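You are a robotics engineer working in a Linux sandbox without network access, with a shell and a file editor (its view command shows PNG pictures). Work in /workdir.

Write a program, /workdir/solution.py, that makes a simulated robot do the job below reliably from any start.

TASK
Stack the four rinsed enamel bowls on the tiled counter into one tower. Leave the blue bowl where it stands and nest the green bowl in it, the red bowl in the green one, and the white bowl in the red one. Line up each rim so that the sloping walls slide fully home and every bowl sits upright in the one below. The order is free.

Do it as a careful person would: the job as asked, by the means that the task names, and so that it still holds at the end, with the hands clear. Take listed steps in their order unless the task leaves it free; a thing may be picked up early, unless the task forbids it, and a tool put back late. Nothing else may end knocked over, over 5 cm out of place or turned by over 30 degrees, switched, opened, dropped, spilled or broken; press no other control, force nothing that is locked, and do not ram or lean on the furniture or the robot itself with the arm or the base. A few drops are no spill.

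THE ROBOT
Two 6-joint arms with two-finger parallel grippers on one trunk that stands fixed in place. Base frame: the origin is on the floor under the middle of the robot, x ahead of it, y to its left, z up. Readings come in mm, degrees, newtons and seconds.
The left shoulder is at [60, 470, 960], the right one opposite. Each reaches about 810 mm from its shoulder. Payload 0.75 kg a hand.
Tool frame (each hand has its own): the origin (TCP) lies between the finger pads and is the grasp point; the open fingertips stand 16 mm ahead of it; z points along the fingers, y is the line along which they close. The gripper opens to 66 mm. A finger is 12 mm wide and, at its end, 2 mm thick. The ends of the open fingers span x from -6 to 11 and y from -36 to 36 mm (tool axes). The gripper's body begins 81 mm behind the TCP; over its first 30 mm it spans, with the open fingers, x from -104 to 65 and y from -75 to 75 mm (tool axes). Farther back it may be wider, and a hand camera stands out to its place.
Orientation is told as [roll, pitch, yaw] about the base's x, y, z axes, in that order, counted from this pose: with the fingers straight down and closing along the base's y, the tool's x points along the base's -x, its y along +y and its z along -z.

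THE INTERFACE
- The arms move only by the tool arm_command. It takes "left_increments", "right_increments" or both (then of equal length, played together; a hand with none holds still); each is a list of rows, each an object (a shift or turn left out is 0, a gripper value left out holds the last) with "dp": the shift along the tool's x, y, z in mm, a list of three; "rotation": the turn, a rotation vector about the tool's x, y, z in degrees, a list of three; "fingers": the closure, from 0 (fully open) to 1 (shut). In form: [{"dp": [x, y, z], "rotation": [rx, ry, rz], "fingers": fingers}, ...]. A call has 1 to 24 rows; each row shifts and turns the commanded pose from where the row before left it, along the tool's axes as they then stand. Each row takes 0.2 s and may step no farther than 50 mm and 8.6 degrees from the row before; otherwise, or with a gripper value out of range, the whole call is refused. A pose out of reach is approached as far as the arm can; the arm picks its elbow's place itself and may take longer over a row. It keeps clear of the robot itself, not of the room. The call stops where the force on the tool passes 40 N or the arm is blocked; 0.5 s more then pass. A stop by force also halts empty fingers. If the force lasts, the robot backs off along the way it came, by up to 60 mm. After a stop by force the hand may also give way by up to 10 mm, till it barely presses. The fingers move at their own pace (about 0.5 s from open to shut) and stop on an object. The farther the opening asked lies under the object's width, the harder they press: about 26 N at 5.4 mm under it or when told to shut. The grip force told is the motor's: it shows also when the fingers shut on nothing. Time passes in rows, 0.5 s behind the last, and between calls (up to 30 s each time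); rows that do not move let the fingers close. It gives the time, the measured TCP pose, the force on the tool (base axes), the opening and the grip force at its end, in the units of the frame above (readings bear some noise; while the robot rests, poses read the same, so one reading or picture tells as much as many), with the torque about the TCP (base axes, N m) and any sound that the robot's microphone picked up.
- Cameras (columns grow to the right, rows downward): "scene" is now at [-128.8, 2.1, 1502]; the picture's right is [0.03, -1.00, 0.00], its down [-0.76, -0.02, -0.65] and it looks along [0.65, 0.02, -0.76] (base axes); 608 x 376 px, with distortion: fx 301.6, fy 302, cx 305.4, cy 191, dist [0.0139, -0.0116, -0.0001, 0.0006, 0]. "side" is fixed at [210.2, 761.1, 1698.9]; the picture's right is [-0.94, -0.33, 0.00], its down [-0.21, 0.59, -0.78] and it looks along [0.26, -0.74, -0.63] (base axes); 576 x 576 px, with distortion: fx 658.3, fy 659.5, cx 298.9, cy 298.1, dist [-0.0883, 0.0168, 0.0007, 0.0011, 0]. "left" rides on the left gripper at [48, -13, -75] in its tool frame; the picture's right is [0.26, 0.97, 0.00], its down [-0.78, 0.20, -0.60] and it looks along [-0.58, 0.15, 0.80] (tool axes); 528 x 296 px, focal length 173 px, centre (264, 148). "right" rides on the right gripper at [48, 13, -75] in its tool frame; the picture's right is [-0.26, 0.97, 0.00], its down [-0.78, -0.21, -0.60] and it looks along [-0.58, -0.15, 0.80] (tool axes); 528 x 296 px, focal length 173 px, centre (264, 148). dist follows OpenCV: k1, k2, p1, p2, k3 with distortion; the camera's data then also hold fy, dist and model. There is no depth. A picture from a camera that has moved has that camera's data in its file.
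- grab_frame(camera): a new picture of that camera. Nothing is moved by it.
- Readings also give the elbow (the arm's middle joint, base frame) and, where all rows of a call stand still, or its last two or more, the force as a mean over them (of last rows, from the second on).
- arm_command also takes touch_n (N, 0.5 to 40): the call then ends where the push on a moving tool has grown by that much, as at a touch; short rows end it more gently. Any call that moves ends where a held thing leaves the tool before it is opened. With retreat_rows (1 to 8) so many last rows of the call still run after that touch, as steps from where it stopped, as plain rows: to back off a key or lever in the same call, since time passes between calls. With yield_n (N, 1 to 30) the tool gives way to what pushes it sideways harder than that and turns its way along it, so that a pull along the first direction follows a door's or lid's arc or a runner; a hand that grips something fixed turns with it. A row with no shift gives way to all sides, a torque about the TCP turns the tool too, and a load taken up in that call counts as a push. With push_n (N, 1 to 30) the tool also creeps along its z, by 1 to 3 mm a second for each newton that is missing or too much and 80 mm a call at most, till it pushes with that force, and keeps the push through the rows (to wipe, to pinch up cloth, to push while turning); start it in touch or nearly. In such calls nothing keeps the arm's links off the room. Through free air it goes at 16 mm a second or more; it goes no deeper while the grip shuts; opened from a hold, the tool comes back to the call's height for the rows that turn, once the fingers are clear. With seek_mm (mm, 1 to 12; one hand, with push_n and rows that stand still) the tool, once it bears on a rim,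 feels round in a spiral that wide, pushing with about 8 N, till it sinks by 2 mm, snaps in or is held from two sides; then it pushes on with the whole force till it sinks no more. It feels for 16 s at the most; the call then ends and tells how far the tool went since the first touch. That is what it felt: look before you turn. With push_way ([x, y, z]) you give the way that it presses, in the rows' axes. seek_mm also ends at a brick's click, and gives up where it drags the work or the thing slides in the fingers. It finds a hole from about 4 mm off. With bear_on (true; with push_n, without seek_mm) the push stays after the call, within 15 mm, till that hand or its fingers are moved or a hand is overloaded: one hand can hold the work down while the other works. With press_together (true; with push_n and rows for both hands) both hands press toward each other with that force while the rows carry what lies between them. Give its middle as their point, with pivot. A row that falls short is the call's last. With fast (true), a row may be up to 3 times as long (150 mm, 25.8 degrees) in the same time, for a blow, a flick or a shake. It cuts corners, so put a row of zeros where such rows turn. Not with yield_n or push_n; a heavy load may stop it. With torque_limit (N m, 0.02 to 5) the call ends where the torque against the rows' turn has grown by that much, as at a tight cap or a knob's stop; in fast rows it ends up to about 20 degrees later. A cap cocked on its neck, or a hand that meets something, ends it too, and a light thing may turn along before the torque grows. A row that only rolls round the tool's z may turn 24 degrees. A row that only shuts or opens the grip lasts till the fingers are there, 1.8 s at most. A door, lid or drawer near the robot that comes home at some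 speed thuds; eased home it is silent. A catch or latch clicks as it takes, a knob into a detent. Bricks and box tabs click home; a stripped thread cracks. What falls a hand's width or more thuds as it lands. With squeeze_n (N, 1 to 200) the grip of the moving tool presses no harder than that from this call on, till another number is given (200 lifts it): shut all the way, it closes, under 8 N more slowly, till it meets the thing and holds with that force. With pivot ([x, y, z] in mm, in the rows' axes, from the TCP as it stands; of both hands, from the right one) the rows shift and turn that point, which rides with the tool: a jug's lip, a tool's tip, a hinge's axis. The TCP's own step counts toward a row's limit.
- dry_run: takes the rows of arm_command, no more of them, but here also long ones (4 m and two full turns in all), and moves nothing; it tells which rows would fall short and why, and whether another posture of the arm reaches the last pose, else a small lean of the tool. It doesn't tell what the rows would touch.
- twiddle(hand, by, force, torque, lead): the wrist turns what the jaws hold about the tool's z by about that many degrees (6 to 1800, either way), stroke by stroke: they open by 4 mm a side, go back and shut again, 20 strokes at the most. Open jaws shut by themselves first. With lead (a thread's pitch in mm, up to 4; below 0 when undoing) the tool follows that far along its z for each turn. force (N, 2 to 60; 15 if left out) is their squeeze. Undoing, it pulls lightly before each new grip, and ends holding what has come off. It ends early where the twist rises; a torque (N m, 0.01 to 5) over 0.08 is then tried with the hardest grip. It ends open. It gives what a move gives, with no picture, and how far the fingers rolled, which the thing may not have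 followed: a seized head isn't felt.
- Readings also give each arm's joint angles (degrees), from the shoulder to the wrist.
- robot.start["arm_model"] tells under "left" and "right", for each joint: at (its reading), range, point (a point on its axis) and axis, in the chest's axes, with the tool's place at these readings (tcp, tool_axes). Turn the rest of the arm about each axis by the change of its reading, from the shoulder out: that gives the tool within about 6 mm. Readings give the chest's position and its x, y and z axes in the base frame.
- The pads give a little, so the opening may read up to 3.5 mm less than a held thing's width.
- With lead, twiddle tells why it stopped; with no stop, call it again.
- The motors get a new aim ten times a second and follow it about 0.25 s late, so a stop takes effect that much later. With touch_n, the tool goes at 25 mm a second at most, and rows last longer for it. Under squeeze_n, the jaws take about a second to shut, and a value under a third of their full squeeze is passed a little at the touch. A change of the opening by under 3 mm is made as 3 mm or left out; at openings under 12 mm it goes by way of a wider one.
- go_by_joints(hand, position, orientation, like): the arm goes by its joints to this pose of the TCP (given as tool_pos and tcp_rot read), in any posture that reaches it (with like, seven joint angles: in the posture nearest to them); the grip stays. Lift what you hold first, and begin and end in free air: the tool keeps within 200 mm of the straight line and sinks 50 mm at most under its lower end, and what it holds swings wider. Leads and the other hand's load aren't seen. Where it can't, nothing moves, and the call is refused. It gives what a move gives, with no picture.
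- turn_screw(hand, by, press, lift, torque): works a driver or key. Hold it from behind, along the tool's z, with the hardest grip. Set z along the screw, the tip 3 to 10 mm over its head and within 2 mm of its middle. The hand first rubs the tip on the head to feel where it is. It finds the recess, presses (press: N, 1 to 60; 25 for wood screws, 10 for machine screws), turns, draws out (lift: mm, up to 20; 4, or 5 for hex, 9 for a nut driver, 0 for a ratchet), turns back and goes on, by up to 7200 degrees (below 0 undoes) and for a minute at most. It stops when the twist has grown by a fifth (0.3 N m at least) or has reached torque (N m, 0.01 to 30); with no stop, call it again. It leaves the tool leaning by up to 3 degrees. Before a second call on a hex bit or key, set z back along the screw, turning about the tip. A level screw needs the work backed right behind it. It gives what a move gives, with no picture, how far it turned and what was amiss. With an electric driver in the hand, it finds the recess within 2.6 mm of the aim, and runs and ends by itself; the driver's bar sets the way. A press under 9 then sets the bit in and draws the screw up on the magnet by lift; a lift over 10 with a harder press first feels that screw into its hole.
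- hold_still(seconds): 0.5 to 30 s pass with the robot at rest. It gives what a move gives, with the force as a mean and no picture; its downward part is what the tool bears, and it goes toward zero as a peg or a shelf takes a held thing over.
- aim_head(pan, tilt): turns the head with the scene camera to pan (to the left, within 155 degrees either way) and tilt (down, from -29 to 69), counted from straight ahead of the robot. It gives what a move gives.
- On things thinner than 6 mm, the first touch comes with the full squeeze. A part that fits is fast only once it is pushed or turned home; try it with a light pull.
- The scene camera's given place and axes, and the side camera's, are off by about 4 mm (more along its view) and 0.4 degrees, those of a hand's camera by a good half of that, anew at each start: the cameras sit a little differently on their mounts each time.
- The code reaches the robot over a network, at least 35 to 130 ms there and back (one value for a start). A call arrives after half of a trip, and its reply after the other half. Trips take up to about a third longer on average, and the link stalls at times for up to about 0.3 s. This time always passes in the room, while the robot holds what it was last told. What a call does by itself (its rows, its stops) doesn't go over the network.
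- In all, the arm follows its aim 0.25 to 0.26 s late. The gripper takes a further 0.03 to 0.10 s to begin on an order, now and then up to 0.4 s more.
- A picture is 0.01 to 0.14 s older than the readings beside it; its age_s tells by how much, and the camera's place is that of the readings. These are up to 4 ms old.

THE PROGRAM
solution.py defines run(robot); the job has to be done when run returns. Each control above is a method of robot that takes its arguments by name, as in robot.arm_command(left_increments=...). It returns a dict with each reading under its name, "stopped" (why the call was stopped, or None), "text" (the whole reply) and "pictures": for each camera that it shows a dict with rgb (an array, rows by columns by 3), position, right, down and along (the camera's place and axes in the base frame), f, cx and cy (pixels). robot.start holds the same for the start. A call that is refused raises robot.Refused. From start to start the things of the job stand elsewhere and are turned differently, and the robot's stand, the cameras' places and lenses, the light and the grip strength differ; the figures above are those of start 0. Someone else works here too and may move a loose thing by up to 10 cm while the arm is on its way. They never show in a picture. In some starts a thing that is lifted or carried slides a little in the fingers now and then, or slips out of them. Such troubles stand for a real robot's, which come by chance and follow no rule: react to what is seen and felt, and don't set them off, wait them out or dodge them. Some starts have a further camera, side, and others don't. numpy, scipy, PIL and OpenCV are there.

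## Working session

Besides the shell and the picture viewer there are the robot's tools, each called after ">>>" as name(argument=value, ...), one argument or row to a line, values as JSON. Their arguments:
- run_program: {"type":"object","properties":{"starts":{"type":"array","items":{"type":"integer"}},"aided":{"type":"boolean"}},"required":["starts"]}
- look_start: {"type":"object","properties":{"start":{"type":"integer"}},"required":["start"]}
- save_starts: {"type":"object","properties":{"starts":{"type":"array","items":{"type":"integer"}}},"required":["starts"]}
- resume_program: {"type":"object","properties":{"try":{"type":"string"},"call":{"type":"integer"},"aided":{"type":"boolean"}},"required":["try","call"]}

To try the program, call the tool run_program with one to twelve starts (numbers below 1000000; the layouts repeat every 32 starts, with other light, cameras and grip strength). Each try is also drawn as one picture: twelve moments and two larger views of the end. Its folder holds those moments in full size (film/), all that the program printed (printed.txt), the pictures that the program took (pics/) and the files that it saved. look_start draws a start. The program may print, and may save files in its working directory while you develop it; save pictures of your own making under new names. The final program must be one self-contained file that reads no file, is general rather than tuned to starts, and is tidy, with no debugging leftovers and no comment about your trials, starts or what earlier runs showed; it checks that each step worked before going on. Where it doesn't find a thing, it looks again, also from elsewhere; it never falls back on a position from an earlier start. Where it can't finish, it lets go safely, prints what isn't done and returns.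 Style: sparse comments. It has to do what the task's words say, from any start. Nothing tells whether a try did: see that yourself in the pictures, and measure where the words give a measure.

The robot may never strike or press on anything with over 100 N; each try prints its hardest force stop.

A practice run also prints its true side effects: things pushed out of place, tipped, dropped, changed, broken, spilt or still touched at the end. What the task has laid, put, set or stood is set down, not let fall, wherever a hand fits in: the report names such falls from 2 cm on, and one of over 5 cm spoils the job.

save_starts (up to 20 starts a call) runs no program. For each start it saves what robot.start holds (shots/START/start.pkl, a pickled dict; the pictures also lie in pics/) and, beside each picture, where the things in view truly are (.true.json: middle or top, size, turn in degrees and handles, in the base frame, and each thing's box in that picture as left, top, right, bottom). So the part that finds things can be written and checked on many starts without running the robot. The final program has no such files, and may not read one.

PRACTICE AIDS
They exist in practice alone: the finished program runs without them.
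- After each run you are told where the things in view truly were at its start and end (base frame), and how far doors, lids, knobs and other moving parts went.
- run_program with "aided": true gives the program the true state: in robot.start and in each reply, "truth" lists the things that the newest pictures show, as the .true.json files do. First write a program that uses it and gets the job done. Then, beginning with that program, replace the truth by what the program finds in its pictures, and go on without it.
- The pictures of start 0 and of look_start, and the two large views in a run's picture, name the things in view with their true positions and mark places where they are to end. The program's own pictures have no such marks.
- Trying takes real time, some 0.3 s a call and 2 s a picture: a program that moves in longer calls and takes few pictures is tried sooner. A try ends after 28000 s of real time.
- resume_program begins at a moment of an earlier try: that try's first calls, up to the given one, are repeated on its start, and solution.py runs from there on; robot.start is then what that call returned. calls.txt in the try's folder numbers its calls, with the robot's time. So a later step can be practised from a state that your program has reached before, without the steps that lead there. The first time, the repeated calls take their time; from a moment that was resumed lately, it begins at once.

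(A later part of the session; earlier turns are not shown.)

>>> run_program(
  starts=[0,7,10,21],
  aided=true,
)

```text
start 0: the program ran to its end; ended at 54 s after 54 calls; force stops 1, the hardest at 40 N; side effects: enamel bowl was pushed out of place; picture: runs/007_start0/film.png
truly, at the start (base frame, mm): enamel bowl middle [559.0, -184.0, 951.0], turned 112.0 degrees; enamel bowl top [505.0, 12.0, 924.0], turned -97.0 degrees; enamel bowl middle [559.0, 261.0, 951.0], turned -165.0 degrees; enamel bowl top [560.0, -186.0, 924.0], turned 112.0 degrees; enamel bowl middle [591.0, -481.0, 951.0], turned -54.0 degrees; enamel bowl top [561.0, 262.0, 924.0], turned -165.0 degrees; enamel bowl middle [505.0, 10.0, 951.0], turned -97.0 degrees; stove oven dial middle [390.0, 657.0, 833.0], turned to 0.0 degrees (shut 0.0, open 260.0)
truly, at the end (base frame, mm): enamel bowl middle [549.0, -179.0, 951.0], turned 115.0 degrees; enamel bowl top [567.0, 11.0, 924.0], turned -100.0 degrees; enamel bowl middle [559.0, 261.0, 951.0], turned -165.0 degrees; enamel bowl top [550.0, -181.0, 924.0], turned 115.0 degrees; enamel bowl middle [591.0, -481.0, 951.0], turned -54.0 degrees; enamel bowl top [561.0, 262.0, 924.0], turned -165.0 degrees; enamel bowl middle [567.0, 9.0, 951.0], turned -100.0 degrees; left hot plate heat dial middle [739.0, -160.0, 959.0], turned to 210.0 degrees (shut 210.0, open 0.0); right hot plate heat dial middle [738.0, -380.0, 959.0], turned to 210.0 degrees (shut 210.0, open 0.0); stove oven dial middle [390.0, 657.0, 833.0], turned to 0.0 degrees (shut 0.0, open 260.0); dish cabinet right drawer middle [587.0, -328.0, 709.0], slid to 0.0 (shut 0.0, open 312.0); hot plate middle [855.0, -270.0, 957.0], turned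 -90.0 degrees
truly, parts that move: stove oven dial turns from 0 (shut) to 260 (open) degrees: 0 at the start, 0 to 0 on the way, 0 at the end; left hot plate heat dial turns from 210 (shut) to 0 (open) degrees: 210 at the start, 210 to 210 on the way, 210 at the end; right hot plate heat dial turns from 210 (shut) to 0 (open) degrees: 210 at the start, 210 to 210 on the way, 210 at the end; dish cabinet right drawer slides from 0 (shut) to 312 (open) mm: 0 at the start, 0 to 0 on the way, 0 at the end; blender speed dial turns from 0 (shut) to 110 (open) degrees: 0 at the start, 0 to 0 on the way, 0 at the end; dish cabinet left drawer slides from 0 (shut) to 312 (open) mm: 0 at the start, 0 to 0 on the way, 0 at the end
gap 0.0 F [-9.8, -4.2, -6.5] err [0. 0. 0.]
over rel [  44.7 -193.2    0. ] tilt 0 0 dyaw 12.0 blue [505.0, 10.0, 951.0] -97.0 gap 0.0 F [1.6, 2.2, 6.5] err [3.4 1.4 9.9]
down rel [  44.7 -193.2    0. ] tilt 0 0 dyaw 12.0 blue [505.0, 10.0, 951.0] -97.0 gap 0.0 F [18.9, 32.2, 2.6] err [ 22.4 -86.1 -22.9]
wig6 rel [  44.7 -193.2    0. ] tilt 0 0 dyaw 12.0 blue [505.0, 10.0, 951.0] -97.0 gap 0.0 F [1.3, 2.3, 3.7] err [ 32.4 -82.3   6. ]
wig3 rel [  44.7 -193.2    0. ] tilt 0 0 dyaw 12.0 blue [505.0, 10.0, 951.0] -97.0 gap 0.0 F [2.0, 2.7, 0.9] err [ 33.6 -82.2   1.9]
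up rel [  44.7 -193.2    0. ] tilt 0 0 dyaw 12.0 blue [505.0, 10.0, 951.0] -97.0 gap 0.0 F [7.2, 12.6, -1.7] err [ 33.3 -82.9 -91.5]
over rel [  16.8 -167.     0. ] tilt 0 0 dyaw -17.0 blue [534.0, -16.0, 951.0] -68.0 gap 0.0 F [10.6, 6.9, 2.4] err [ 19.9 -83.1 -72.3]
down rel [  -3.6 -198.1    0. ] tilt 0 0 dyaw -20.0 blue [553.0, 15.0, 951.0] -105.0 gap 0.0 F [9.5, 8.1, 14.2] err [ 32.6 -83.8 -52.2]
 t 32.0 cmd [421.8 166.2 985. ] err [ 31.8 -87.5 -52.2] [ 1.7 -1.  -3. ] F [19.3, 21.1, 3.7] T [0.0, -0.17, -0.01] gap 0.0 20.2 stopped in row 5 (right hand): the force on the tool passed its limit at 40 N (the readings are from after the stop); the commanded pose is now the measured one
wig6 rel [  -4.7 -198.1    0. ] tilt 0 0 dyaw -19.0 blue [554.0, 15.0, 951.0] -106.0 gap 0.0 F [19.3, 21.1, 3.7] err [0. 0. 0.]
wig3 rel [  -4.7 -198.1    0. ] tilt 0 0 dyaw -19.0 blue [554.0, 15.0, 951.0] -106.0 gap 0.0 F [-2.6, -2.6, 0.2] err [-2.6 -0.8  3.3]
up rel [  -4.7 -198.1    0. ] tilt 0 0 dyaw -19.0 blue [554.0, 15.0, 951.0] -106.0 gap 0.0 F [-2.2, -1.8, -7.7] err [ -4.   -3.1 -20.6]
over rel [  -4.7 -198.1    0. ] tilt 0 0 dyaw -19.0 blue [554.0, 15.0, 951.0] -106.0 gap 0.0 F [20.0, 20.4, 3.8] err [ -2.8  -0.5 -11.8]
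down rel [  -4.7 -198.1    0. ] tilt 0 0 dyaw -19.0 blue [554.0, 15.0, 951.0] -106.0 gap 0.0 F [24.7, 28.7, 4.4] err [  -5.8 -151.   -16.1]
wig6 rel [  -4.7 -198.1    0. ] tilt 0 0 dyaw -19.0 blue [554.0, 15.0, 951.0] -106.0 gap 0.0 F [-7.8, -7.7, 0.6] err [   7.3 -149.1   10.6]
wig3 rel [ -17.5 -192.2    0. ] tilt 0 0 dyaw 15.0 blue [567.0, 9.0, 951.0] -100.0 gap 0.0 F [-10.8, -12.9, -2.1] err [   9.7 -148.8   13.1]
open rel [ -17.5 -192.2    0. ] tilt 0 0 dyaw 15.0 blue [567.0, 9.0, 951.0] -100.0 gap 10.1 F [7.9, 9.5, -0.9] err [   9.5 -149.     3.3]
DONE rel [ -17.5 -192.2    0. ] tilt 0 0 dyaw 15.0 blue [567.0, 9.0, 951.0] -100.0 gap 65.9 F [-1.4, -1.6, -7.6] err [  10.2 -144.5  -47.7]

start 7: the program ran to its end; ended at 48 s after 54 calls; force stops 0; side effects: none; picture: runs/007_start7/film.png
truly, at the start (base frame, mm): enamel bowl middle [404.0, -203.0, 951.0], turned -78.0 degrees; enamel bowl top [484.0, 16.0, 924.0], turned 19.0 degrees; enamel bowl middle [545.0, 240.0, 951.0], turned 165.0 degrees; enamel bowl top [404.0, -201.0, 924.0], turned -78.0 degrees; enamel bowl middle [510.0, -506.0, 951.0], turned -105.0 degrees; enamel bowl top [547.0, 239.0, 924.0], turned 165.0 degrees; enamel bowl middle [486.0, 17.0, 951.0], turned 19.0 degrees; stove oven dial middle [290.0, 658.0, 833.0], turned to 0.0 degrees (shut 0.0, open 260.0); left hot plate heat dial middle [639.0, -160.0, 959.0], turned to 210.0 degrees (shut 210.0, open 0.0); right hot plate heat dial middle [639.0, -380.0, 959.0], turned to 210.0 degrees (shut 210.0, open 0.0)
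truly, at the end (base frame, mm): enamel bowl middle [490.0, 13.0, 966.0], turned -66.0 degrees; enamel bowl top [489.0, 15.0, 924.0], turned -26.0 degrees; enamel bowl middle [545.0, 240.0, 951.0], turned 165.0 degrees; enamel bowl top [489.0, 15.0, 939.0], turned -66.0 degrees; enamel bowl middle [510.0, -506.0, 951.0], turned -105.0 degrees; enamel bowl top [547.0, 239.0, 924.0], turned 165.0 degrees; enamel bowl middle [491.0, 14.0, 951.0], turned -26.0 degrees; left hot plate heat dial middle [639.0, -160.0, 959.0], turned to 210.0 degrees (shut 210.0, open 0.0); blender speed dial middle [662.0, 150.0, 975.0], turned to 0.0 degrees (shut 0.0, open 110.0); stove oven dial middle [290.0, 658.0, 833.0], turned to 0.0 degrees (shut 0.0, open 260.0); right hot plate heat dial middle [639.0, -380.0, 959.0], turned to 210.0 degrees (shut 210.0, open 0.0); blender jar middle [760.0, 129.0, 1165.0], turned -90.0 degrees; hot plate middle [755.0, -270.0, 957.0], turned -90.0 degrees; blender middle [760.0, 150.0, 1000.0], turned -90.0 degrees; blender lid middle [760.0, 150.0, 1282.0], turned -90.0 degrees
truly, parts that move: stove oven dial turns from 0 (shut) to 260 (open) degrees: 0 at the start, 0 to 0 on the way, 0 at the end; left hot plate heat dial turns from 210 (shut) to 0 (open) degrees: 210 at the start, 210 to 210 on the way, 210 at the end; right hot plate heat dial turns from 210 (shut) to 0 (open) degrees: 210 at the start, 210 to 210 on the way, 210 at the end; dish cabinet right drawer slides from 0 (shut) to 312 (open) mm: 0 at the start, 0 to 0 on the way, 0 at the end; blender speed dial turns from 0 (shut) to 110 (open) degrees: 0 at the start, 0 to 0 on the way, 0 at the end; dish cabinet left drawer slides from 0 (shut) to 312 (open) mm: 0 at the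 start, 0 to 0 on the way, 0 at the end
lifted rel [ -80.3 -216.1   88. ] tilt 2 0 dyaw -18.0 blue [486.0, 17.0, 951.0] 19.0 gap 3.0 F [-0.2, 1.9, -11.7] err [ -0.9   0.5 -14. ]
over rel [ 5.2 -1.3 42. ] tilt 1 0 dyaw -5.0 blue [486.0, 17.0, 951.0] 19.0 gap 3.0 F [3.9, 2.6, 6.3] err [ 1.4 -1.6  6.6]
down rel [ 0.2  0.5 15. ] tilt 0 0 dyaw 0.0 blue [487.0, 18.0, 951.0] 14.0 gap 3.0 F [4.5, 3.4, 9.6] err [ 1.   0.2 10.4]
wig6 rel [-0.8 -0.5 16. ] tilt 1 1 dyaw 0.0 blue [486.0, 19.0, 951.0] 14.0 gap 3.0 F [-14.5, -11.7, -0.8] err [-1.1  1.9  9.5]
wig3 rel [-0.8 -0.5 16. ] tilt 1 1 dyaw 0.0 blue [487.0, 20.0, 951.0] 14.0 gap 3.0 F [-2.9, 0.0, 5.1] err [-0.2  3.2 12.2]
up rel [-1.8  1.5 61. ] tilt 3 0 dyaw 1.0 blue [484.0, 16.0, 951.0] 14.0 gap 3.0 F [-10.5, -9.8, -10.4] err [ -0.8   0.5 -13.9]
over rel [-5.6 -1.2 29. ] tilt 3 2 dyaw -5.0 blue [493.0, 15.0, 952.0] -11.0 gap 3.0 F [8.8, 9.6, 5.1] err [ 1.9  0.6 -1.9]
down rel [-0.7 -0.4 15. ] tilt 1 0 dyaw 0.0 blue [493.0, 16.0, 951.0] -16.0 gap 3.0 F [2.7, 5.1, 11.3] err [-0.   1.7 14.1]
wig6 rel [ 0.4  0.5 15. ] tilt 0 0 dyaw 0.0 blue [494.0, 17.0, 951.0] -17.0 gap 3.0 F [11.7, 15.8, 14.7] err [ 1.4  4.4 11.8]
wig3 rel [-0.6 -0.5 15. ] tilt 0 0 dyaw 0.0 blue [494.0, 17.0, 951.0] -17.0 gap 3.0 F [-6.7, -8.1, 3.0] err [ 0.7  3.1 14.9]
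up rel [-1.7  2.6 55. ] tilt 4 0 dyaw 1.0 blue [490.0, 14.0, 951.0] -16.0 gap 3.0 F [-8.8, -10.7, -9.1] err [ -1.7   0.7 -15.7]
over rel [ 1.3  0.4 34. ] tilt 2 0 dyaw -12.0 blue [491.0, 15.0, 951.0] -16.0 gap 3.0 F [8.1, 9.5, 5.3] err [-0.9  1.5 -0.8]
down rel [ 0.3  0.3 26. ] tilt 1 0 dyaw -9.0 blue [494.0, 16.0, 951.0] -20.0 gap 3.0 F [11.4, 9.8, 18.1] err [ 0.1  3.6 19.2]
wig6 rel [ 0.1 -0.  16. ] tilt 1 0 dyaw 0.0 blue [493.0, 13.0, 951.0] -29.0 gap 3.0 F [-14.5, -11.8, -0.1] err [-1.1  1.5  9.2]
wig3 rel [ 0.2 -0.  15. ] tilt 1 0 dyaw 0.0 blue [495.0, 14.0, 951.0] -30.0 gap 3.0 F [-6.3, -4.4, 3.1] err [ 0.4  3.2 12.1]
open rel [ 0.1 -0.  15. ] tilt 0 0 dyaw 0.0 blue [495.0, 14.0, 951.0] -29.0 gap 10.0 F [-0.4, 0.3, 3.2] err [0.4 2.4 8. ]
DONE rel [ 0.1  0.  15. ] tilt 0 0 dyaw 0.0 blue [491.0, 14.0, 951.0] -26.0 gap 65.9 F [-4.5, -2.6, -3.2] err [ -0.4   2.9 -21.7]

start 10: the program ran to its end; ended at 45 s after 54 calls; force stops 0; side effects: none; picture: runs/007_start10/film.png
truly, at the start (base frame, mm): enamel bowl middle [512.0, -227.0, 951.0], turned -12.0 degrees; enamel bowl top [463.0, -6.0, 924.0], turned -148.0 degrees; enamel bowl middle [504.0, 229.0, 951.0], turned -121.0 degrees; enamel bowl top [510.0, -226.0, 924.0], turned -12.0 degrees; enamel bowl middle [515.0, -443.0, 951.0], turned -138.0 degrees; enamel bowl top [505.0, 231.0, 924.0], turned -121.0 degrees; enamel bowl middle [461.0, -7.0, 951.0], turned -148.0 degrees; stove oven dial middle [290.0, 657.0, 833.0], turned to 0.0 degrees (shut 0.0, open 260.0); left hot plate heat dial middle [639.0, -160.0, 959.0], turned to 210.0 degrees (shut 210.0, open 0.0); right hot plate heat dial middle [638.0, -380.0, 959.0], turned to 210.0 degrees (shut 210.0, open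 0.0)
truly, at the end (base frame, mm): enamel bowl middle [476.0, -6.0, 966.0], turned -6.0 degrees; enamel bowl top [473.0, -6.0, 924.0], turned -166.0 degrees; enamel bowl middle [504.0, 229.0, 951.0], turned -121.0 degrees; enamel bowl top [473.0, -6.0, 939.0], turned -6.0 degrees; enamel bowl middle [515.0, -443.0, 951.0], turned -138.0 degrees; enamel bowl top [505.0, 231.0, 924.0], turned -121.0 degrees; enamel bowl middle [471.0, -7.0, 951.0], turned -166.0 degrees; blender speed dial middle [662.0, 150.0, 975.0], turned to 0.0 degrees (shut 0.0, open 110.0); stove oven dial middle [290.0, 657.0, 833.0], turned to 0.0 degrees (shut 0.0, open 260.0); right hot plate heat dial middle [638.0, -380.0, 959.0], turned to 210.0 degrees (shut 210.0, open 0.0); blender jar middle [760.0, 129.0, 1165.0], turned -90.0 degrees; hot plate middle [755.0, -270.0, 957.0], turned -90.0 degrees; blender middle [760.0, 150.0, 1000.0], turned -90.0 degrees
truly, parts that move: stove oven dial turns from 0 (shut) to 260 (open) degrees: 0 at the start, 0 to 0 on the way, 0 at the end; left hot plate heat dial turns from 210 (shut) to 0 (open) degrees: 210 at the start, 210 to 210 on the way, 210 at the end; right hot plate heat dial turns from 210 (shut) to 0 (open) degrees: 210 at the start, 210 to 210 on the way, 210 at the end; dish cabinet right drawer slides from 0 (shut) to 312 (open) mm: 0 at the start, 0 to 0 on the way, 0 at the end; blender speed dial turns from 0 (shut) to 110 (open) degrees: 0 at the start, 0 to 0 on the way, 0 at the end; dish cabinet left drawer slides from 0 (shut) to 312 (open) mm: 0 at the start, 0 to 0 on the way, 0 at the end
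lifted rel [  47.  -222.7   78. ] tilt 8 0 dyaw 16.0 blue [461.0, -7.0, 951.0] -148.0 gap 3.1 F [0.2, 0.7, -9.9] err [  1.2   1.  -16.6]
over rel [ 3.  -9.7 41. ] tilt 5 0 dyaw 3.0 blue [461.0, -7.0, 951.0] -148.0 gap 3.1 F [2.4, 1.5, 5.1] err [ 1.1 -1.8  3.3]
down rel [-0.9  0.2 17. ] tilt 3 0 dyaw 0.0 blue [464.0, -5.0, 951.0] -145.0 gap 3.1 F [3.3, 1.4, 8.3] err [ 1.4 -0.6  9.6]
wig6 rel [ 0.1  0.2 16. ] tilt 2 0 dyaw 0.0 blue [462.0, -3.0, 951.0] -145.0 gap 3.1 F [-12.2, -10.2, 0.0] err [-0.5  0.8  6. ]
wig3 rel [-1.   0.2 16. ] tilt 2 0 dyaw 0.0 blue [464.0, -1.0, 951.0] -146.0 gap 3.1 F [2.7, 4.9, 6.3] err [0.7 3.3 8.9]
up rel [-1.9 -0.8 54. ] tilt 7 0 dyaw 0.0 blue [460.0, -4.0, 951.0] -145.0 gap 3.1 F [-3.1, -1.6, -9.9] err [ -0.4   1.6 -21.3]
over rel [-2.1 -2.3 20. ] tilt 8 0 dyaw 1.0 blue [465.0, -8.0, 951.0] -153.0 gap 3.1 F [13.0, 13.3, 3.5] err [  1.7   0.6 -12.2]
down rel [-0.1 -1.3 16. ] tilt 2 0 dyaw 0.0 blue [468.0, -6.0, 951.0] -153.0 gap 3.4 F [5.3, 3.9, 10.6] err [ 1.1  1.1 10.6]
wig6 rel [-0.1 -0.3 15. ] tilt 1 0 dyaw 0.0 blue [468.0, -5.0, 951.0] -153.0 gap 3.4 F [0.5, 2.0, 4.6] err [0.4 2.1 8.1]
wig3 rel [-0.1 -0.3 15. ] tilt 1 0 dyaw 0.0 blue [468.0, -5.0, 951.0] -153.0 gap 3.4 F [-3.0, -1.6, 5.2] err [ 0.7  2.6 10.6]
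up rel [-2.1 -1.3 51. ] tilt 8 0 dyaw 0.0 blue [464.0, -7.0, 951.0] -152.0 gap 3.1 F [-2.7, -1.7, -10.2] err [ -0.5   1.4 -20. ]
over rel [-3.3 -2.4 20. ] tilt 8 0 dyaw 0.0 blue [472.0, -17.0, 951.0] -178.0 gap 3.1 F [8.6, 10.7, 5.2] err [ 1.7  0.2 -6.6]
down rel [-1.3 -0.4 17. ] tilt 3 0 dyaw 0.0 blue [475.0, -13.0, 951.0] -178.0 gap 3.1 F [2.1, 3.0, 13.9] err [ 0.8  2.  19. ]
wig6 rel [-0.3 -0.3 15. ] tilt 1 0 dyaw 0.0 blue [476.0, -12.0, 951.0] -179.0 gap 3.7 F [6.1, 9.6, 10.7] err [ 1.7  4.7 15. ]
wig3 rel [-0.3 -0.4 15. ] tilt 1 0 dyaw 0.0 blue [476.0, -11.0, 951.0] -178.0 gap 3.4 F [1.9, 4.8, 10.4] err [ 0.8  3.6 18.1]
open rel [-0.3 -0.4 15. ] tilt 4 4 dyaw 0.0 blue [474.0, -11.0, 953.0] -178.0 gap 8.8 F [-0.1, 2.7, 8.1] err [-1.1  3.7 15.7]
DONE rel [ 0.7  0.7 15. ] tilt 0 0 dyaw 0.0 blue [471.0, -7.0, 951.0] -166.0 gap 66.0 F [2.6, 6.8, -3.6] err [ -1.6   2.2 -18.8]

start 21: the program ran to its end; ended at 46 s after 54 calls; force stops 0; side effects: none; picture: runs/007_start21/film.png
truly, at the start (base frame, mm): enamel bowl middle [415.0, -186.0, 951.0], turned -10.0 degrees; enamel bowl top [512.0, 40.0, 924.0], turned 110.0 degrees; enamel bowl middle [405.0, 255.0, 951.0], turned -22.0 degrees; enamel bowl top [413.0, -186.0, 924.0], turned -10.0 degrees; enamel bowl middle [491.0, -493.0, 951.0], turned -149.0 degrees; enamel bowl top [403.0, 256.0, 924.0], turned -22.0 degrees; stove oven dial middle [290.0, 658.0, 833.0], turned to 0.0 degrees (shut 0.0, open 260.0); enamel bowl middle [511.0, 42.0, 951.0], turned 110.0 degrees; left hot plate heat dial middle [639.0, -160.0, 959.0], turned to 210.0 degrees (shut 210.0, open 0.0); right hot plate heat dial middle [639.0, -380.0, 959.0], turned to 210.0 degrees (shut 210.0, open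 0.0)
truly, at the end (base frame, mm): enamel bowl middle [501.0, 42.0, 982.0], turned -14.0 degrees; enamel bowl top [500.0, 42.0, 924.0], turned 126.0 degrees; enamel bowl middle [405.0, 255.0, 951.0], turned -22.0 degrees; enamel bowl top [498.0, 43.0, 955.0], turned -14.0 degrees; enamel bowl middle [491.0, -493.0, 951.0], turned -149.0 degrees; enamel bowl top [403.0, 256.0, 924.0], turned -22.0 degrees; enamel bowl middle [499.0, 44.0, 951.0], turned 126.0 degrees; left hot plate heat dial middle [639.0, -160.0, 959.0], turned to 210.0 degrees (shut 210.0, open 0.0); blender speed dial middle [662.0, 150.0, 975.0], turned to 0.0 degrees (shut 0.0, open 110.0); blender jar middle [760.0, 129.0, 1165.0], turned -90.0 degrees; blender middle [760.0, 150.0, 1000.0], turned -90.0 degrees; stove oven dial middle [290.0, 658.0, 833.0], turned to 0.0 degrees (shut 0.0, open 260.0); blender lid middle [760.0, 150.0, 1282.0], turned -90.0 degrees; dish cabinet left drawer middle [487.0, 213.0, 709.0], slid to 0.0 (shut 0.0, open 312.0); hot plate middle [755.0, -270.0, 957.0], turned -90.0 degrees; right hot plate heat dial middle [639.0, -380.0, 959.0], turned to 210.0 degrees (shut 210.0, open 0.0)
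truly, parts that move: stove oven dial turns from 0 (shut) to 260 (open) degrees: 0 at the start, 0 to 0 on the way, 0 at the end; left hot plate heat dial turns from 210 (shut) to 0 (open) degrees: 210 at the start, 210 to 210 on the way, 210 at the end; right hot plate heat dial turns from 210 (shut) to 0 (open) degrees: 210 at the start, 210 to 210 on the way, 210 at the end; dish cabinet right drawer slides from 0 (shut) to 312 (open) mm: 0 at the start, 0 to 0 on the way, 0 at the end; blender speed dial turns from 0 (shut) to 110 (open) degrees: 0 at the start, 0 to 0 on the way, 0 at the end; dish cabinet left drawer slides from 0 (shut) to 312 (open) mm: 0 at the start, 0 to 0 on the way, 0 at the end
lifted rel [-101.9 -225.6   86. ] tilt 2 0 dyaw 1.0 blue [511.0, 42.0, 951.0] 110.0 gap 3.0 F [0.3, 1.9, -9.9] err [ -2.1  -0.6 -14.4]
over rel [ 4.1 -0.4 34. ] tilt 1 0 dyaw -2.0 blue [511.0, 42.0, 951.0] 109.0 gap 3.0 F [4.9, 5.2, 5.8] err [ 3.1 -0.8  1.1]
down rel [ 0.3 -0.4 16. ] tilt 1 1 dyaw 0.0 blue [511.0, 44.0, 951.0] 106.0 gap 3.0 F [10.3, 14.7, 16.2] err [ 2.3  2.3 13.5]
wig6 rel [ 0.3  0.6 15. ] tilt 2 2 dyaw 0.0 blue [512.0, 45.0, 952.0] 106.0 gap 3.0 F [12.3, 16.6, 14.4] err [ 3.   4.1 13.3]
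wig3 rel [-0.7 -0.4 15. ] tilt 2 2 dyaw 0.0 blue [512.0, 45.0, 952.0] 106.0 gap 3.0 F [11.0, 14.5, 16.2] err [ 1.8  3.2 15.8]
up rel [ 0.2 -0.4 69. ] tilt 2 0 dyaw 0.0 blue [508.0, 41.0, 951.0] 107.0 gap 3.0 F [-18.4, -23.7, -11.4] err [ 0.7 -1.3 -2.9]
over rel [ 1.  -0.8 25. ] tilt 2 0 dyaw 6.0 blue [510.0, 43.0, 951.0] 111.0 gap 3.0 F [17.1, 21.3, 7.7] err [  1.    2.6 -10.3]
down rel [ 1.   0.2 23. ] tilt 4 0 dyaw 4.0 blue [511.0, 44.0, 951.0] 112.0 gap 3.4 F [12.0, 13.8, 15.1] err [ 2.3  4.1 17.2]
wig6 rel [-0.2  0.  15. ] tilt 1 2 dyaw 0.0 blue [510.0, 45.0, 952.0] 118.0 gap 3.0 F [-2.1, -1.2, 4.2] err [ 0.6  4.  13.4]
wig3 rel [-0.2  0.1 15. ] tilt 1 2 dyaw 0.0 blue [510.0, 45.0, 952.0] 117.0 gap 3.0 F [5.9, 8.4, 9.6] err [ 0.7  4.2 16.2]
up rel [-0.2  0.  71. ] tilt 2 0 dyaw 0.0 blue [508.0, 41.0, 951.0] 118.0 gap 3.0 F [-19.0, -22.1, -11.0] err [ 0.2 -0.6 -1.6]
over rel [ 2.9  0.8 37. ] tilt 1 0 dyaw -20.0 blue [508.0, 41.0, 951.0] 118.0 gap 3.0 F [4.7, 5.8, 7.8] err [2.5 1.6 4.8]
down rel [-0.1 -0.2 31. ] tilt 2 1 dyaw 19.0 blue [509.0, 43.0, 951.0] 118.0 gap 3.0 F [9.4, 14.9, 18.7] err [ 2.1  3.7 27.6]
wig6 rel [-1.   0.9 31. ] tilt 3 2 dyaw 19.0 blue [509.0, 42.0, 952.0] 117.0 gap 3.2 F [10.9, 19.0, 18.2] err [ 1.9  5.  27. ]
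wig3 rel [-0.  -0.2 31. ] tilt 3 2 dyaw -20.0 blue [509.0, 42.0, 952.0] 117.0 gap 3.2 F [9.0, 15.8, 20.7] err [ 2.5  3.8 30. ]
open rel [-1.  -0.2 31. ] tilt 5 3 dyaw -20.0 blue [508.0, 43.0, 953.0] 117.0 gap 10.3 F [3.3, 6.4, 11.3] err [ 0.8  2.9 16.4]
DONE rel [-1.4  0.3 31. ] tilt 2 0 dyaw -20.0 blue [499.0, 44.0, 951.0] 126.0 gap 65.9 F [1.2, -1.3, -7.8] err [  3.    1.1 -26.7]
```

```bash
cd /workdir; for d in $(ls -d runs/* | tail -4); do echo $d; cat $d/printed.txt | cut -c1-260; done
```

```text
runs/007_start0
 t 9.8 cmd [ 492.5 -176.6 1080. ] err [  2.7   0.2 -17.9] [-0.7  2.3  0.4] F [-9.8, -4.2, -6.5] T [0.2, -0.29, -0.2] gap 0.0 20.5 stopped in row 6 (right hand): the held thing left the tool; the commanded pose is now the measured one
lifted rel [  44.7 -193.2    0. ] tilt 0 0 dyaw 12.0 blue [505.0, 10.0, 951.0] -97.0 gap 0.0 F [-9.8, -4.2, -6.5] err [0. 0. 0.]
over rel [  44.7 -193.2    0. ] tilt 0 0 dyaw 12.0 blue [505.0, 10.0, 951.0] -97.0 gap 0.0 F [1.6, 2.2, 6.5] err [3.4 1.4 9.9]
down rel [  44.7 -193.2    0. ] tilt 0 0 dyaw 12.0 blue [505.0, 10.0, 951.0] -97.0 gap 0.0 F [18.9, 32.2, 2.6] err [ 22.4 -86.1 -22.9]
wig6 rel [  44.7 -193.2    0. ] tilt 0 0 dyaw 12.0 blue [505.0, 10.0, 951.0] -97.0 gap 0.0 F [1.3, 2.3, 3.7] err [ 32.4 -82.3   6. ]
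wig3 rel [  44.7 -193.2    0. ] tilt 0 0 dyaw 12.0 blue [505.0, 10.0, 951.0] -97.0 gap 0.0 F [2.0, 2.7, 0.9] err [ 33.6 -82.2   1.9]
up rel [  44.7 -193.2    0. ] tilt 0 0 dyaw 12.0 blue [505.0, 10.0, 951.0] -97.0 gap 0.0 F [7.2, 12.6, -1.7] err [ 33.3 -82.9 -91.5]
over rel [  16.8 -167.     0. ] tilt 0 0 dyaw -17.0 blue [534.0, -16.0, 951.0] -68.0 gap 0.0 F [10.6, 6.9, 2.4] err [ 19.9 -83.1 -72.3]
down rel [  -3.6 -198.1    0. ] tilt 0 0 dyaw -20.0 blue [553.0, 15.0, 951.0] -105.0 gap 0.0 F [9.5, 8.1, 14.2] err [ 32.6 -83.8 -52.2]
 t 32.0 cmd [421.8 166.2 985. ] err [ 31.8 -87.5 -52.2] [ 1.7 -1.  -3. ] F [19.3, 21.1, 3.7] T [0.0, -0.17, -0.01] gap 0.0 20.2 stopped in row 5 (right hand): the force on the tool passed its limit at 40 N (the readings are from after the stop); the commanded 
wig6 rel [  -4.7 -198.1    0. ] tilt 0 0 dyaw -19.0 blue [554.0, 15.0, 951.0] -106.0 gap 0.0 F [19.3, 21.1, 3.7] err [0. 0. 0.]
wig3 rel [  -4.7 -198.1    0. ] tilt 0 0 dyaw -19.0 blue [554.0, 15.0, 951.0] -106.0 gap 0.0 F [-2.6, -2.6, 0.2] err [-2.6 -0.8  3.3]
up rel [  -4.7 -198.1    0. ] tilt 0 0 dyaw -19.0 blue [554.0, 15.0, 951.0] -106.0 gap 0.0 F [-2.2, -1.8, -7.7] err [ -4.   -3.1 -20.6]
over rel [  -4.7 -198.1    0. ] tilt 0 0 dyaw -19.0 blue [554.0, 15.0, 951.0] -106.0 gap 0.0 F [20.0, 20.4, 3.8] err [ -2.8  -0.5 -11.8]
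down rel [  -4.7 -198.1    0. ] tilt 0 0 dyaw -19.0 blue [554.0, 15.0, 951.0] -106.0 gap 0.0 F [24.7, 28.7, 4.4] err [  -5.8 -151.   -16.1]
wig6 rel [  -4.7 -198.1    0. ] tilt 0 0 dyaw -19.0 blue [554.0, 15.0, 951.0] -106.0 gap 0.0 F [-7.8, -7.7, 0.6] err [   7.3 -149.1   10.6]
wig3 rel [ -17.5 -192.2    0. ] tilt 0 0 dyaw 15.0 blue [567.0, 9.0, 951.0] -100.0 gap 0.0 F [-10.8, -12.9, -2.1] err [   9.7 -148.8   13.1]
open rel [ -17.5 -192.2    0. ] tilt 0 0 dyaw 15.0 blue [567.0, 9.0, 951.0] -100.0 gap 10.1 F [7.9, 9.5, -0.9] err [   9.5 -149.     3.3]
DONE rel [ -17.5 -192.2    0. ] tilt 0 0 dyaw 15.0 blue [567.0, 9.0, 951.0] -100.0 gap 65.9 F [-1.4, -1.6, -7.6] err [  10.2 -144.5  -47.7]
runs/007_start10
lifted rel [  47.  -222.7   78. ] tilt 8 0 dyaw 16.0 blue [461.0, -7.0, 951.0] -148.0 gap 3.1 F [0.2, 0.7, -9.9] err [  1.2   1.  -16.6]
over rel [ 3.  -9.7 41. ] tilt 5 0 dyaw 3.0 blue [461.0, -7.0, 951.0] -148.0 gap 3.1 F [2.4, 1.5, 5.1] err [ 1.1 -1.8  3.3]
down rel [-0.9  0.2 17. ] tilt 3 0 dyaw 0.0 blue [464.0, -5.0, 951.0] -145.0 gap 3.1 F [3.3, 1.4, 8.3] err [ 1.4 -0.6  9.6]
wig6 rel [ 0.1  0.2 16. ] tilt 2 0 dyaw 0.0 blue [462.0, -3.0, 951.0] -145.0 gap 3.1 F [-12.2, -10.2, 0.0] err [-0.5  0.8  6. ]
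wig3 rel [-1.   0.2 16. ] tilt 2 0 dyaw 0.0 blue [464.0, -1.0, 951.0] -146.0 gap 3.1 F [2.7, 4.9, 6.3] err [0.7 3.3 8.9]
up rel [-1.9 -0.8 54. ] tilt 7 0 dyaw 0.0 blue [460.0, -4.0, 951.0] -145.0 gap 3.1 F [-3.1, -1.6, -9.9] err [ -0.4   1.6 -21.3]
over rel [-2.1 -2.3 20. ] tilt 8 0 dyaw 1.0 blue [465.0, -8.0, 951.0] -153.0 gap 3.1 F [13.0, 13.3, 3.5] err [  1.7   0.6 -12.2]
down rel [-0.1 -1.3 16. ] tilt 2 0 dyaw 0.0 blue [468.0, -6.0, 951.0] -153.0 gap 3.4 F [5.3, 3.9, 10.6] err [ 1.1  1.1 10.6]
wig6 rel [-0.1 -0.3 15. ] tilt 1 0 dyaw 0.0 blue [468.0, -5.0, 951.0] -153.0 gap 3.4 F [0.5, 2.0, 4.6] err [0.4 2.1 8.1]
wig3 rel [-0.1 -0.3 15. ] tilt 1 0 dyaw 0.0 blue [468.0, -5.0, 951.0] -153.0 gap 3.4 F [-3.0, -1.6, 5.2] err [ 0.7  2.6 10.6]
up rel [-2.1 -1.3 51. ] tilt 8 0 dyaw 0.0 blue [464.0, -7.0, 951.0] -152.0 gap 3.1 F [-2.7, -1.7, -10.2] err [ -0.5   1.4 -20. ]
over rel [-3.3 -2.4 20. ] tilt 8 0 dyaw 0.0 blue [472.0, -17.0, 951.0] -178.0 gap 3.1 F [8.6, 10.7, 5.2] err [ 1.7  0.2 -6.6]
down rel [-1.3 -0.4 17. ] tilt 3 0 dyaw 0.0 blue [475.0, -13.0, 951.0] -178.0 gap 3.1 F [2.1, 3.0, 13.9] err [ 0.8  2.  19. ]
wig6 rel [-0.3 -0.3 15. ] tilt 1 0 dyaw 0.0 blue [476.0, -12.0, 951.0] -179.0 gap 3.7 F [6.1, 9.6, 10.7] err [ 1.7  4.7 15. ]
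wig3 rel [-0.3 -0.4 15. ] tilt 1 0 dyaw 0.0 blue [476.0, -11.0, 951.0] -178.0 gap 3.4 F [1.9, 4.8, 10.4] err [ 0.8  3.6 18.1]
open rel [-0.3 -0.4 15. ] tilt 4 4 dyaw 0.0 blue [474.0, -11.0, 953.0] -178.0 gap 8.8 F [-0.1, 2.7, 8.1] err [-1.1  3.7 15.7]
DONE rel [ 0.7  0.7 15. ] tilt 0 0 dyaw 0.0 blue [471.0, -7.0, 951.0] -166.0 gap 66.0 F [2.6, 6.8, -3.6] err [ -1.6   2.2 -18.8]
runs/007_start21
lifted rel [-101.9 -225.6   86. ] tilt 2 0 dyaw 1.0 blue [511.0, 42.0, 951.0] 110.0 gap 3.0 F [0.3, 1.9, -9.9] err [ -2.1  -0.6 -14.4]
over rel [ 4.1 -0.4 34. ] tilt 1 0 dyaw -2.0 blue [511.0, 42.0, 951.0] 109.0 gap 3.0 F [4.9, 5.2, 5.8] err [ 3.1 -0.8  1.1]
down rel [ 0.3 -0.4 16. ] tilt 1 1 dyaw 0.0 blue [511.0, 44.0, 951.0] 106.0 gap 3.0 F [10.3, 14.7, 16.2] err [ 2.3  2.3 13.5]
wig6 rel [ 0.3  0.6 15. ] tilt 2 2 dyaw 0.0 blue [512.0, 45.0, 952.0] 106.0 gap 3.0 F [12.3, 16.6, 14.4] err [ 3.   4.1 13.3]
wig3 rel [-0.7 -0.4 15. ] tilt 2 2 dyaw 0.0 blue [512.0, 45.0, 952.0] 106.0 gap 3.0 F [11.0, 14.5, 16.2] err [ 1.8  3.2 15.8]
up rel [ 0.2 -0.4 69. ] tilt 2 0 dyaw 0.0 blue [508.0, 41.0, 951.0] 107.0 gap 3.0 F [-18.4, -23.7, -11.4] err [ 0.7 -1.3 -2.9]
over rel [ 1.  -0.8 25. ] tilt 2 0 dyaw 6.0 blue [510.0, 43.0, 951.0] 111.0 gap 3.0 F [17.1, 21.3, 7.7] err [  1.    2.6 -10.3]
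down rel [ 1.   0.2 23. ] tilt 4 0 dyaw 4.0 blue [511.0, 44.0, 951.0] 112.0 gap 3.4 F [12.0, 13.8, 15.1] err [ 2.3  4.1 17.2]
wig6 rel [-0.2  0.  15. ] tilt 1 2 dyaw 0.0 blue [510.0, 45.0, 952.0] 118.0 gap 3.0 F [-2.1, -1.2, 4.2] err [ 0.6  4.  13.4]
wig3 rel [-0.2  0.1 15. ] tilt 1 2 dyaw 0.0 blue [510.0, 45.0, 952.0] 117.0 gap 3.0 F [5.9, 8.4, 9.6] err [ 0.7  4.2 16.2]
up rel [-0.2  0.  71. ] tilt 2 0 dyaw 0.0 blue [508.0, 41.0, 951.0] 118.0 gap 3.0 F [-19.0, -22.1, -11.0] err [ 0.2 -0.6 -1.6]
over rel [ 2.9  0.8 37. ] tilt 1 0 dyaw -20.0 blue [508.0, 41.0, 951.0] 118.0 gap 3.0 F [4.7, 5.8, 7.8] err [2.5 1.6 4.8]
down rel [-0.1 -0.2 31. ] tilt 2 1 dyaw 19.0 blue [509.0, 43.0, 951.0] 118.0 gap 3.0 F [9.4, 14.9, 18.7] err [ 2.1  3.7 27.6]
wig6 rel [-1.   0.9 31. ] tilt 3 2 dyaw 19.0 blue [509.0, 42.0, 952.0] 117.0 gap 3.2 F [10.9, 19.0, 18.2] err [ 1.9  5.  27. ]
wig3 rel [-0.  -0.2 31. ] tilt 3 2 dyaw -20.0 blue [509.0, 42.0, 952.0] 117.0 gap 3.2 F [9.0, 15.8, 20.7] err [ 2.5  3.8 30. ]
open rel [-1.  -0.2 31. ] tilt 5 3 dyaw -20.0 blue [508.0, 43.0, 953.0] 117.0 gap 10.3 F [3.3, 6.4, 11.3] err [ 0.8  2.9 16.4]
DONE rel [-1.4  0.3 31. ] tilt 2 0 dyaw -20.0 blue [499.0, 44.0, 951.0] 126.0 gap 65.9 F [1.2, -1.3, -7.8] err [  3.    1.1 -26.7]
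runs/007_start7
lifted rel [ -80.3 -216.1   88. ] tilt 2 0 dyaw -18.0 blue [486.0, 17.0, 951.0] 19.0 gap 3.0 F [-0.2, 1.9, -11.7] err [ -0.9   0.5 -14. ]
over rel [ 5.2 -1.3 42. ] tilt 1 0 dyaw -5.0 blue [486.0, 17.0, 951.0] 19.0 gap 3.0 F [3.9, 2.6, 6.3] err [ 1.4 -1.6  6.6]
down rel [ 0.2  0.5 15. ] tilt 0 0 dyaw 0.0 blue [487.0, 18.0, 951.0] 14.0 gap 3.0 F [4.5, 3.4, 9.6] err [ 1.   0.2 10.4]
wig6 rel [-0.8 -0.5 16. ] tilt 1 1 dyaw 0.0 blue [486.0, 19.0, 951.0] 14.0 gap 3.0 F [-14.5, -11.7, -0.8] err [-1.1  1.9  9.5]
wig3 rel [-0.8 -0.5 16. ] tilt 1 1 dyaw 0.0 blue [487.0, 20.0, 951.0] 14.0 gap 3.0 F [-2.9, 0.0, 5.1] err [-0.2  3.2 12.2]
up rel [-1.8  1.5 61. ] tilt 3 0 dyaw 1.0 blue [484.0, 16.0, 951.0] 14.0 gap 3.0 F [-10.5, -9.8, -10.4] err [ -0.8   0.5 -13.9]
over rel [-5.6 -1.2 29. ] tilt 3 2 dyaw -5.0 blue [493.0, 15.0, 952.0] -11.0 gap 3.0 F [8.8, 9.6, 5.1] err [ 1.9  0.6 -1.9]
down rel [-0.7 -0.4 15. ] tilt 1 0 dyaw 0.0 blue [493.0, 16.0, 951.0] -16.0 gap 3.0 F [2.7, 5.1, 11.3] err [-0.   1.7 14.1]
wig6 rel [ 0.4  0.5 15. ] tilt 0 0 dyaw 0.0 blue [494.0, 17.0, 951.0] -17.0 gap 3.0 F [11.7, 15.8, 14.7] err [ 1.4  4.4 11.8]
wig3 rel [-0.6 -0.5 15. ] tilt 0 0 dyaw 0.0 blue [494.0, 17.0, 951.0] -17.0 gap 3.0 F [-6.7, -8.1, 3.0] err [ 0.7  3.1 14.9]
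up rel [-1.7  2.6 55. ] tilt 4 0 dyaw 1.0 blue [490.0, 14.0, 951.0] -16.0 gap 3.0 F [-8.8, -10.7, -9.1] err [ -1.7   0.7 -15.7]
over rel [ 1.3  0.4 34. ] tilt 2 0 dyaw -12.0 blue [491.0, 15.0, 951.0] -16.0 gap 3.0 F [8.1, 9.5, 5.3] err [-0.9  1.5 -0.8]
down rel [ 0.3  0.3 26. ] tilt 1 0 dyaw -9.0 blue [494.0, 16.0, 951.0] -20.0 gap 3.0 F [11.4, 9.8, 18.1] err [ 0.1  3.6 19.2]
wig6 rel [ 0.1 -0.  16. ] tilt 1 0 dyaw 0.0 blue [493.0, 13.0, 951.0] -29.0 gap 3.0 F [-14.5, -11.8, -0.1] err [-1.1  1.5  9.2]
wig3 rel [ 0.2 -0.  15. ] tilt 1 0 dyaw 0.0 blue [495.0, 14.0, 951.0] -30.0 gap 3.0 F [-6.3, -4.4, 3.1] err [ 0.4  3.2 12.1]
open rel [ 0.1 -0.  15. ] tilt 0 0 dyaw 0.0 blue [495.0, 14.0, 951.0] -29.0 gap 10.0 F [-0.4, 0.3, 3.2] err [0.4 2.4 8. ]
DONE rel [ 0.1  0.  15. ] tilt 0 0 dyaw 0.0 blue [491.0, 14.0, 951.0] -26.0 gap 65.9 F [-4.5, -2.6, -3.2] err [ -0.4   2.9 -21.7]
```

```bash
cd /workdir; cat > dev/lg.py <<'E'
import pickle,sys
from PIL import Image
M=Image.new('RGB',(528*3,296*4))
for j,s in enumerate((0,7,10,21)):
    L=pickle.load(open(f'runs/007_start{s}/log.pkl','rb'))
    for k,i in enumerate([1,4,5]):
        M.paste(Image.fromarray(L[i][1]['rgb']),(528*k,296*j))
    print(s,L[4][3]['right_finger_gap'],L[4][3]['right_finger_force'],L[4][3]['right_tool_pos'],[(t['centre'],t['tilt'],t['yaw']) for t in L[4][2] if 'bowl' in t['name'] and 'centre' in t and -300<t['centre'][1]<-100])
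M.save('v.png')
E
python3 dev/lg.py
```

```text
0 3.2 26.0 [491.1, -175.7, 976.6] [([560.0, -185.0, 951.0], 0, 112.0)]
7 3.0 33.0 [334.5, -202.5, 976.3] [([408.0, -205.0, 951.0], 0, -79.0)]
10 3.4 33.3 [443.1, -210.9, 976.3] [([517.0, -228.0, 951.0], 1, -13.0)]
21 3.0 32.6 [345.2, -171.7, 977.2] [([415.0, -185.0, 951.0], 0, -9.0)]
```

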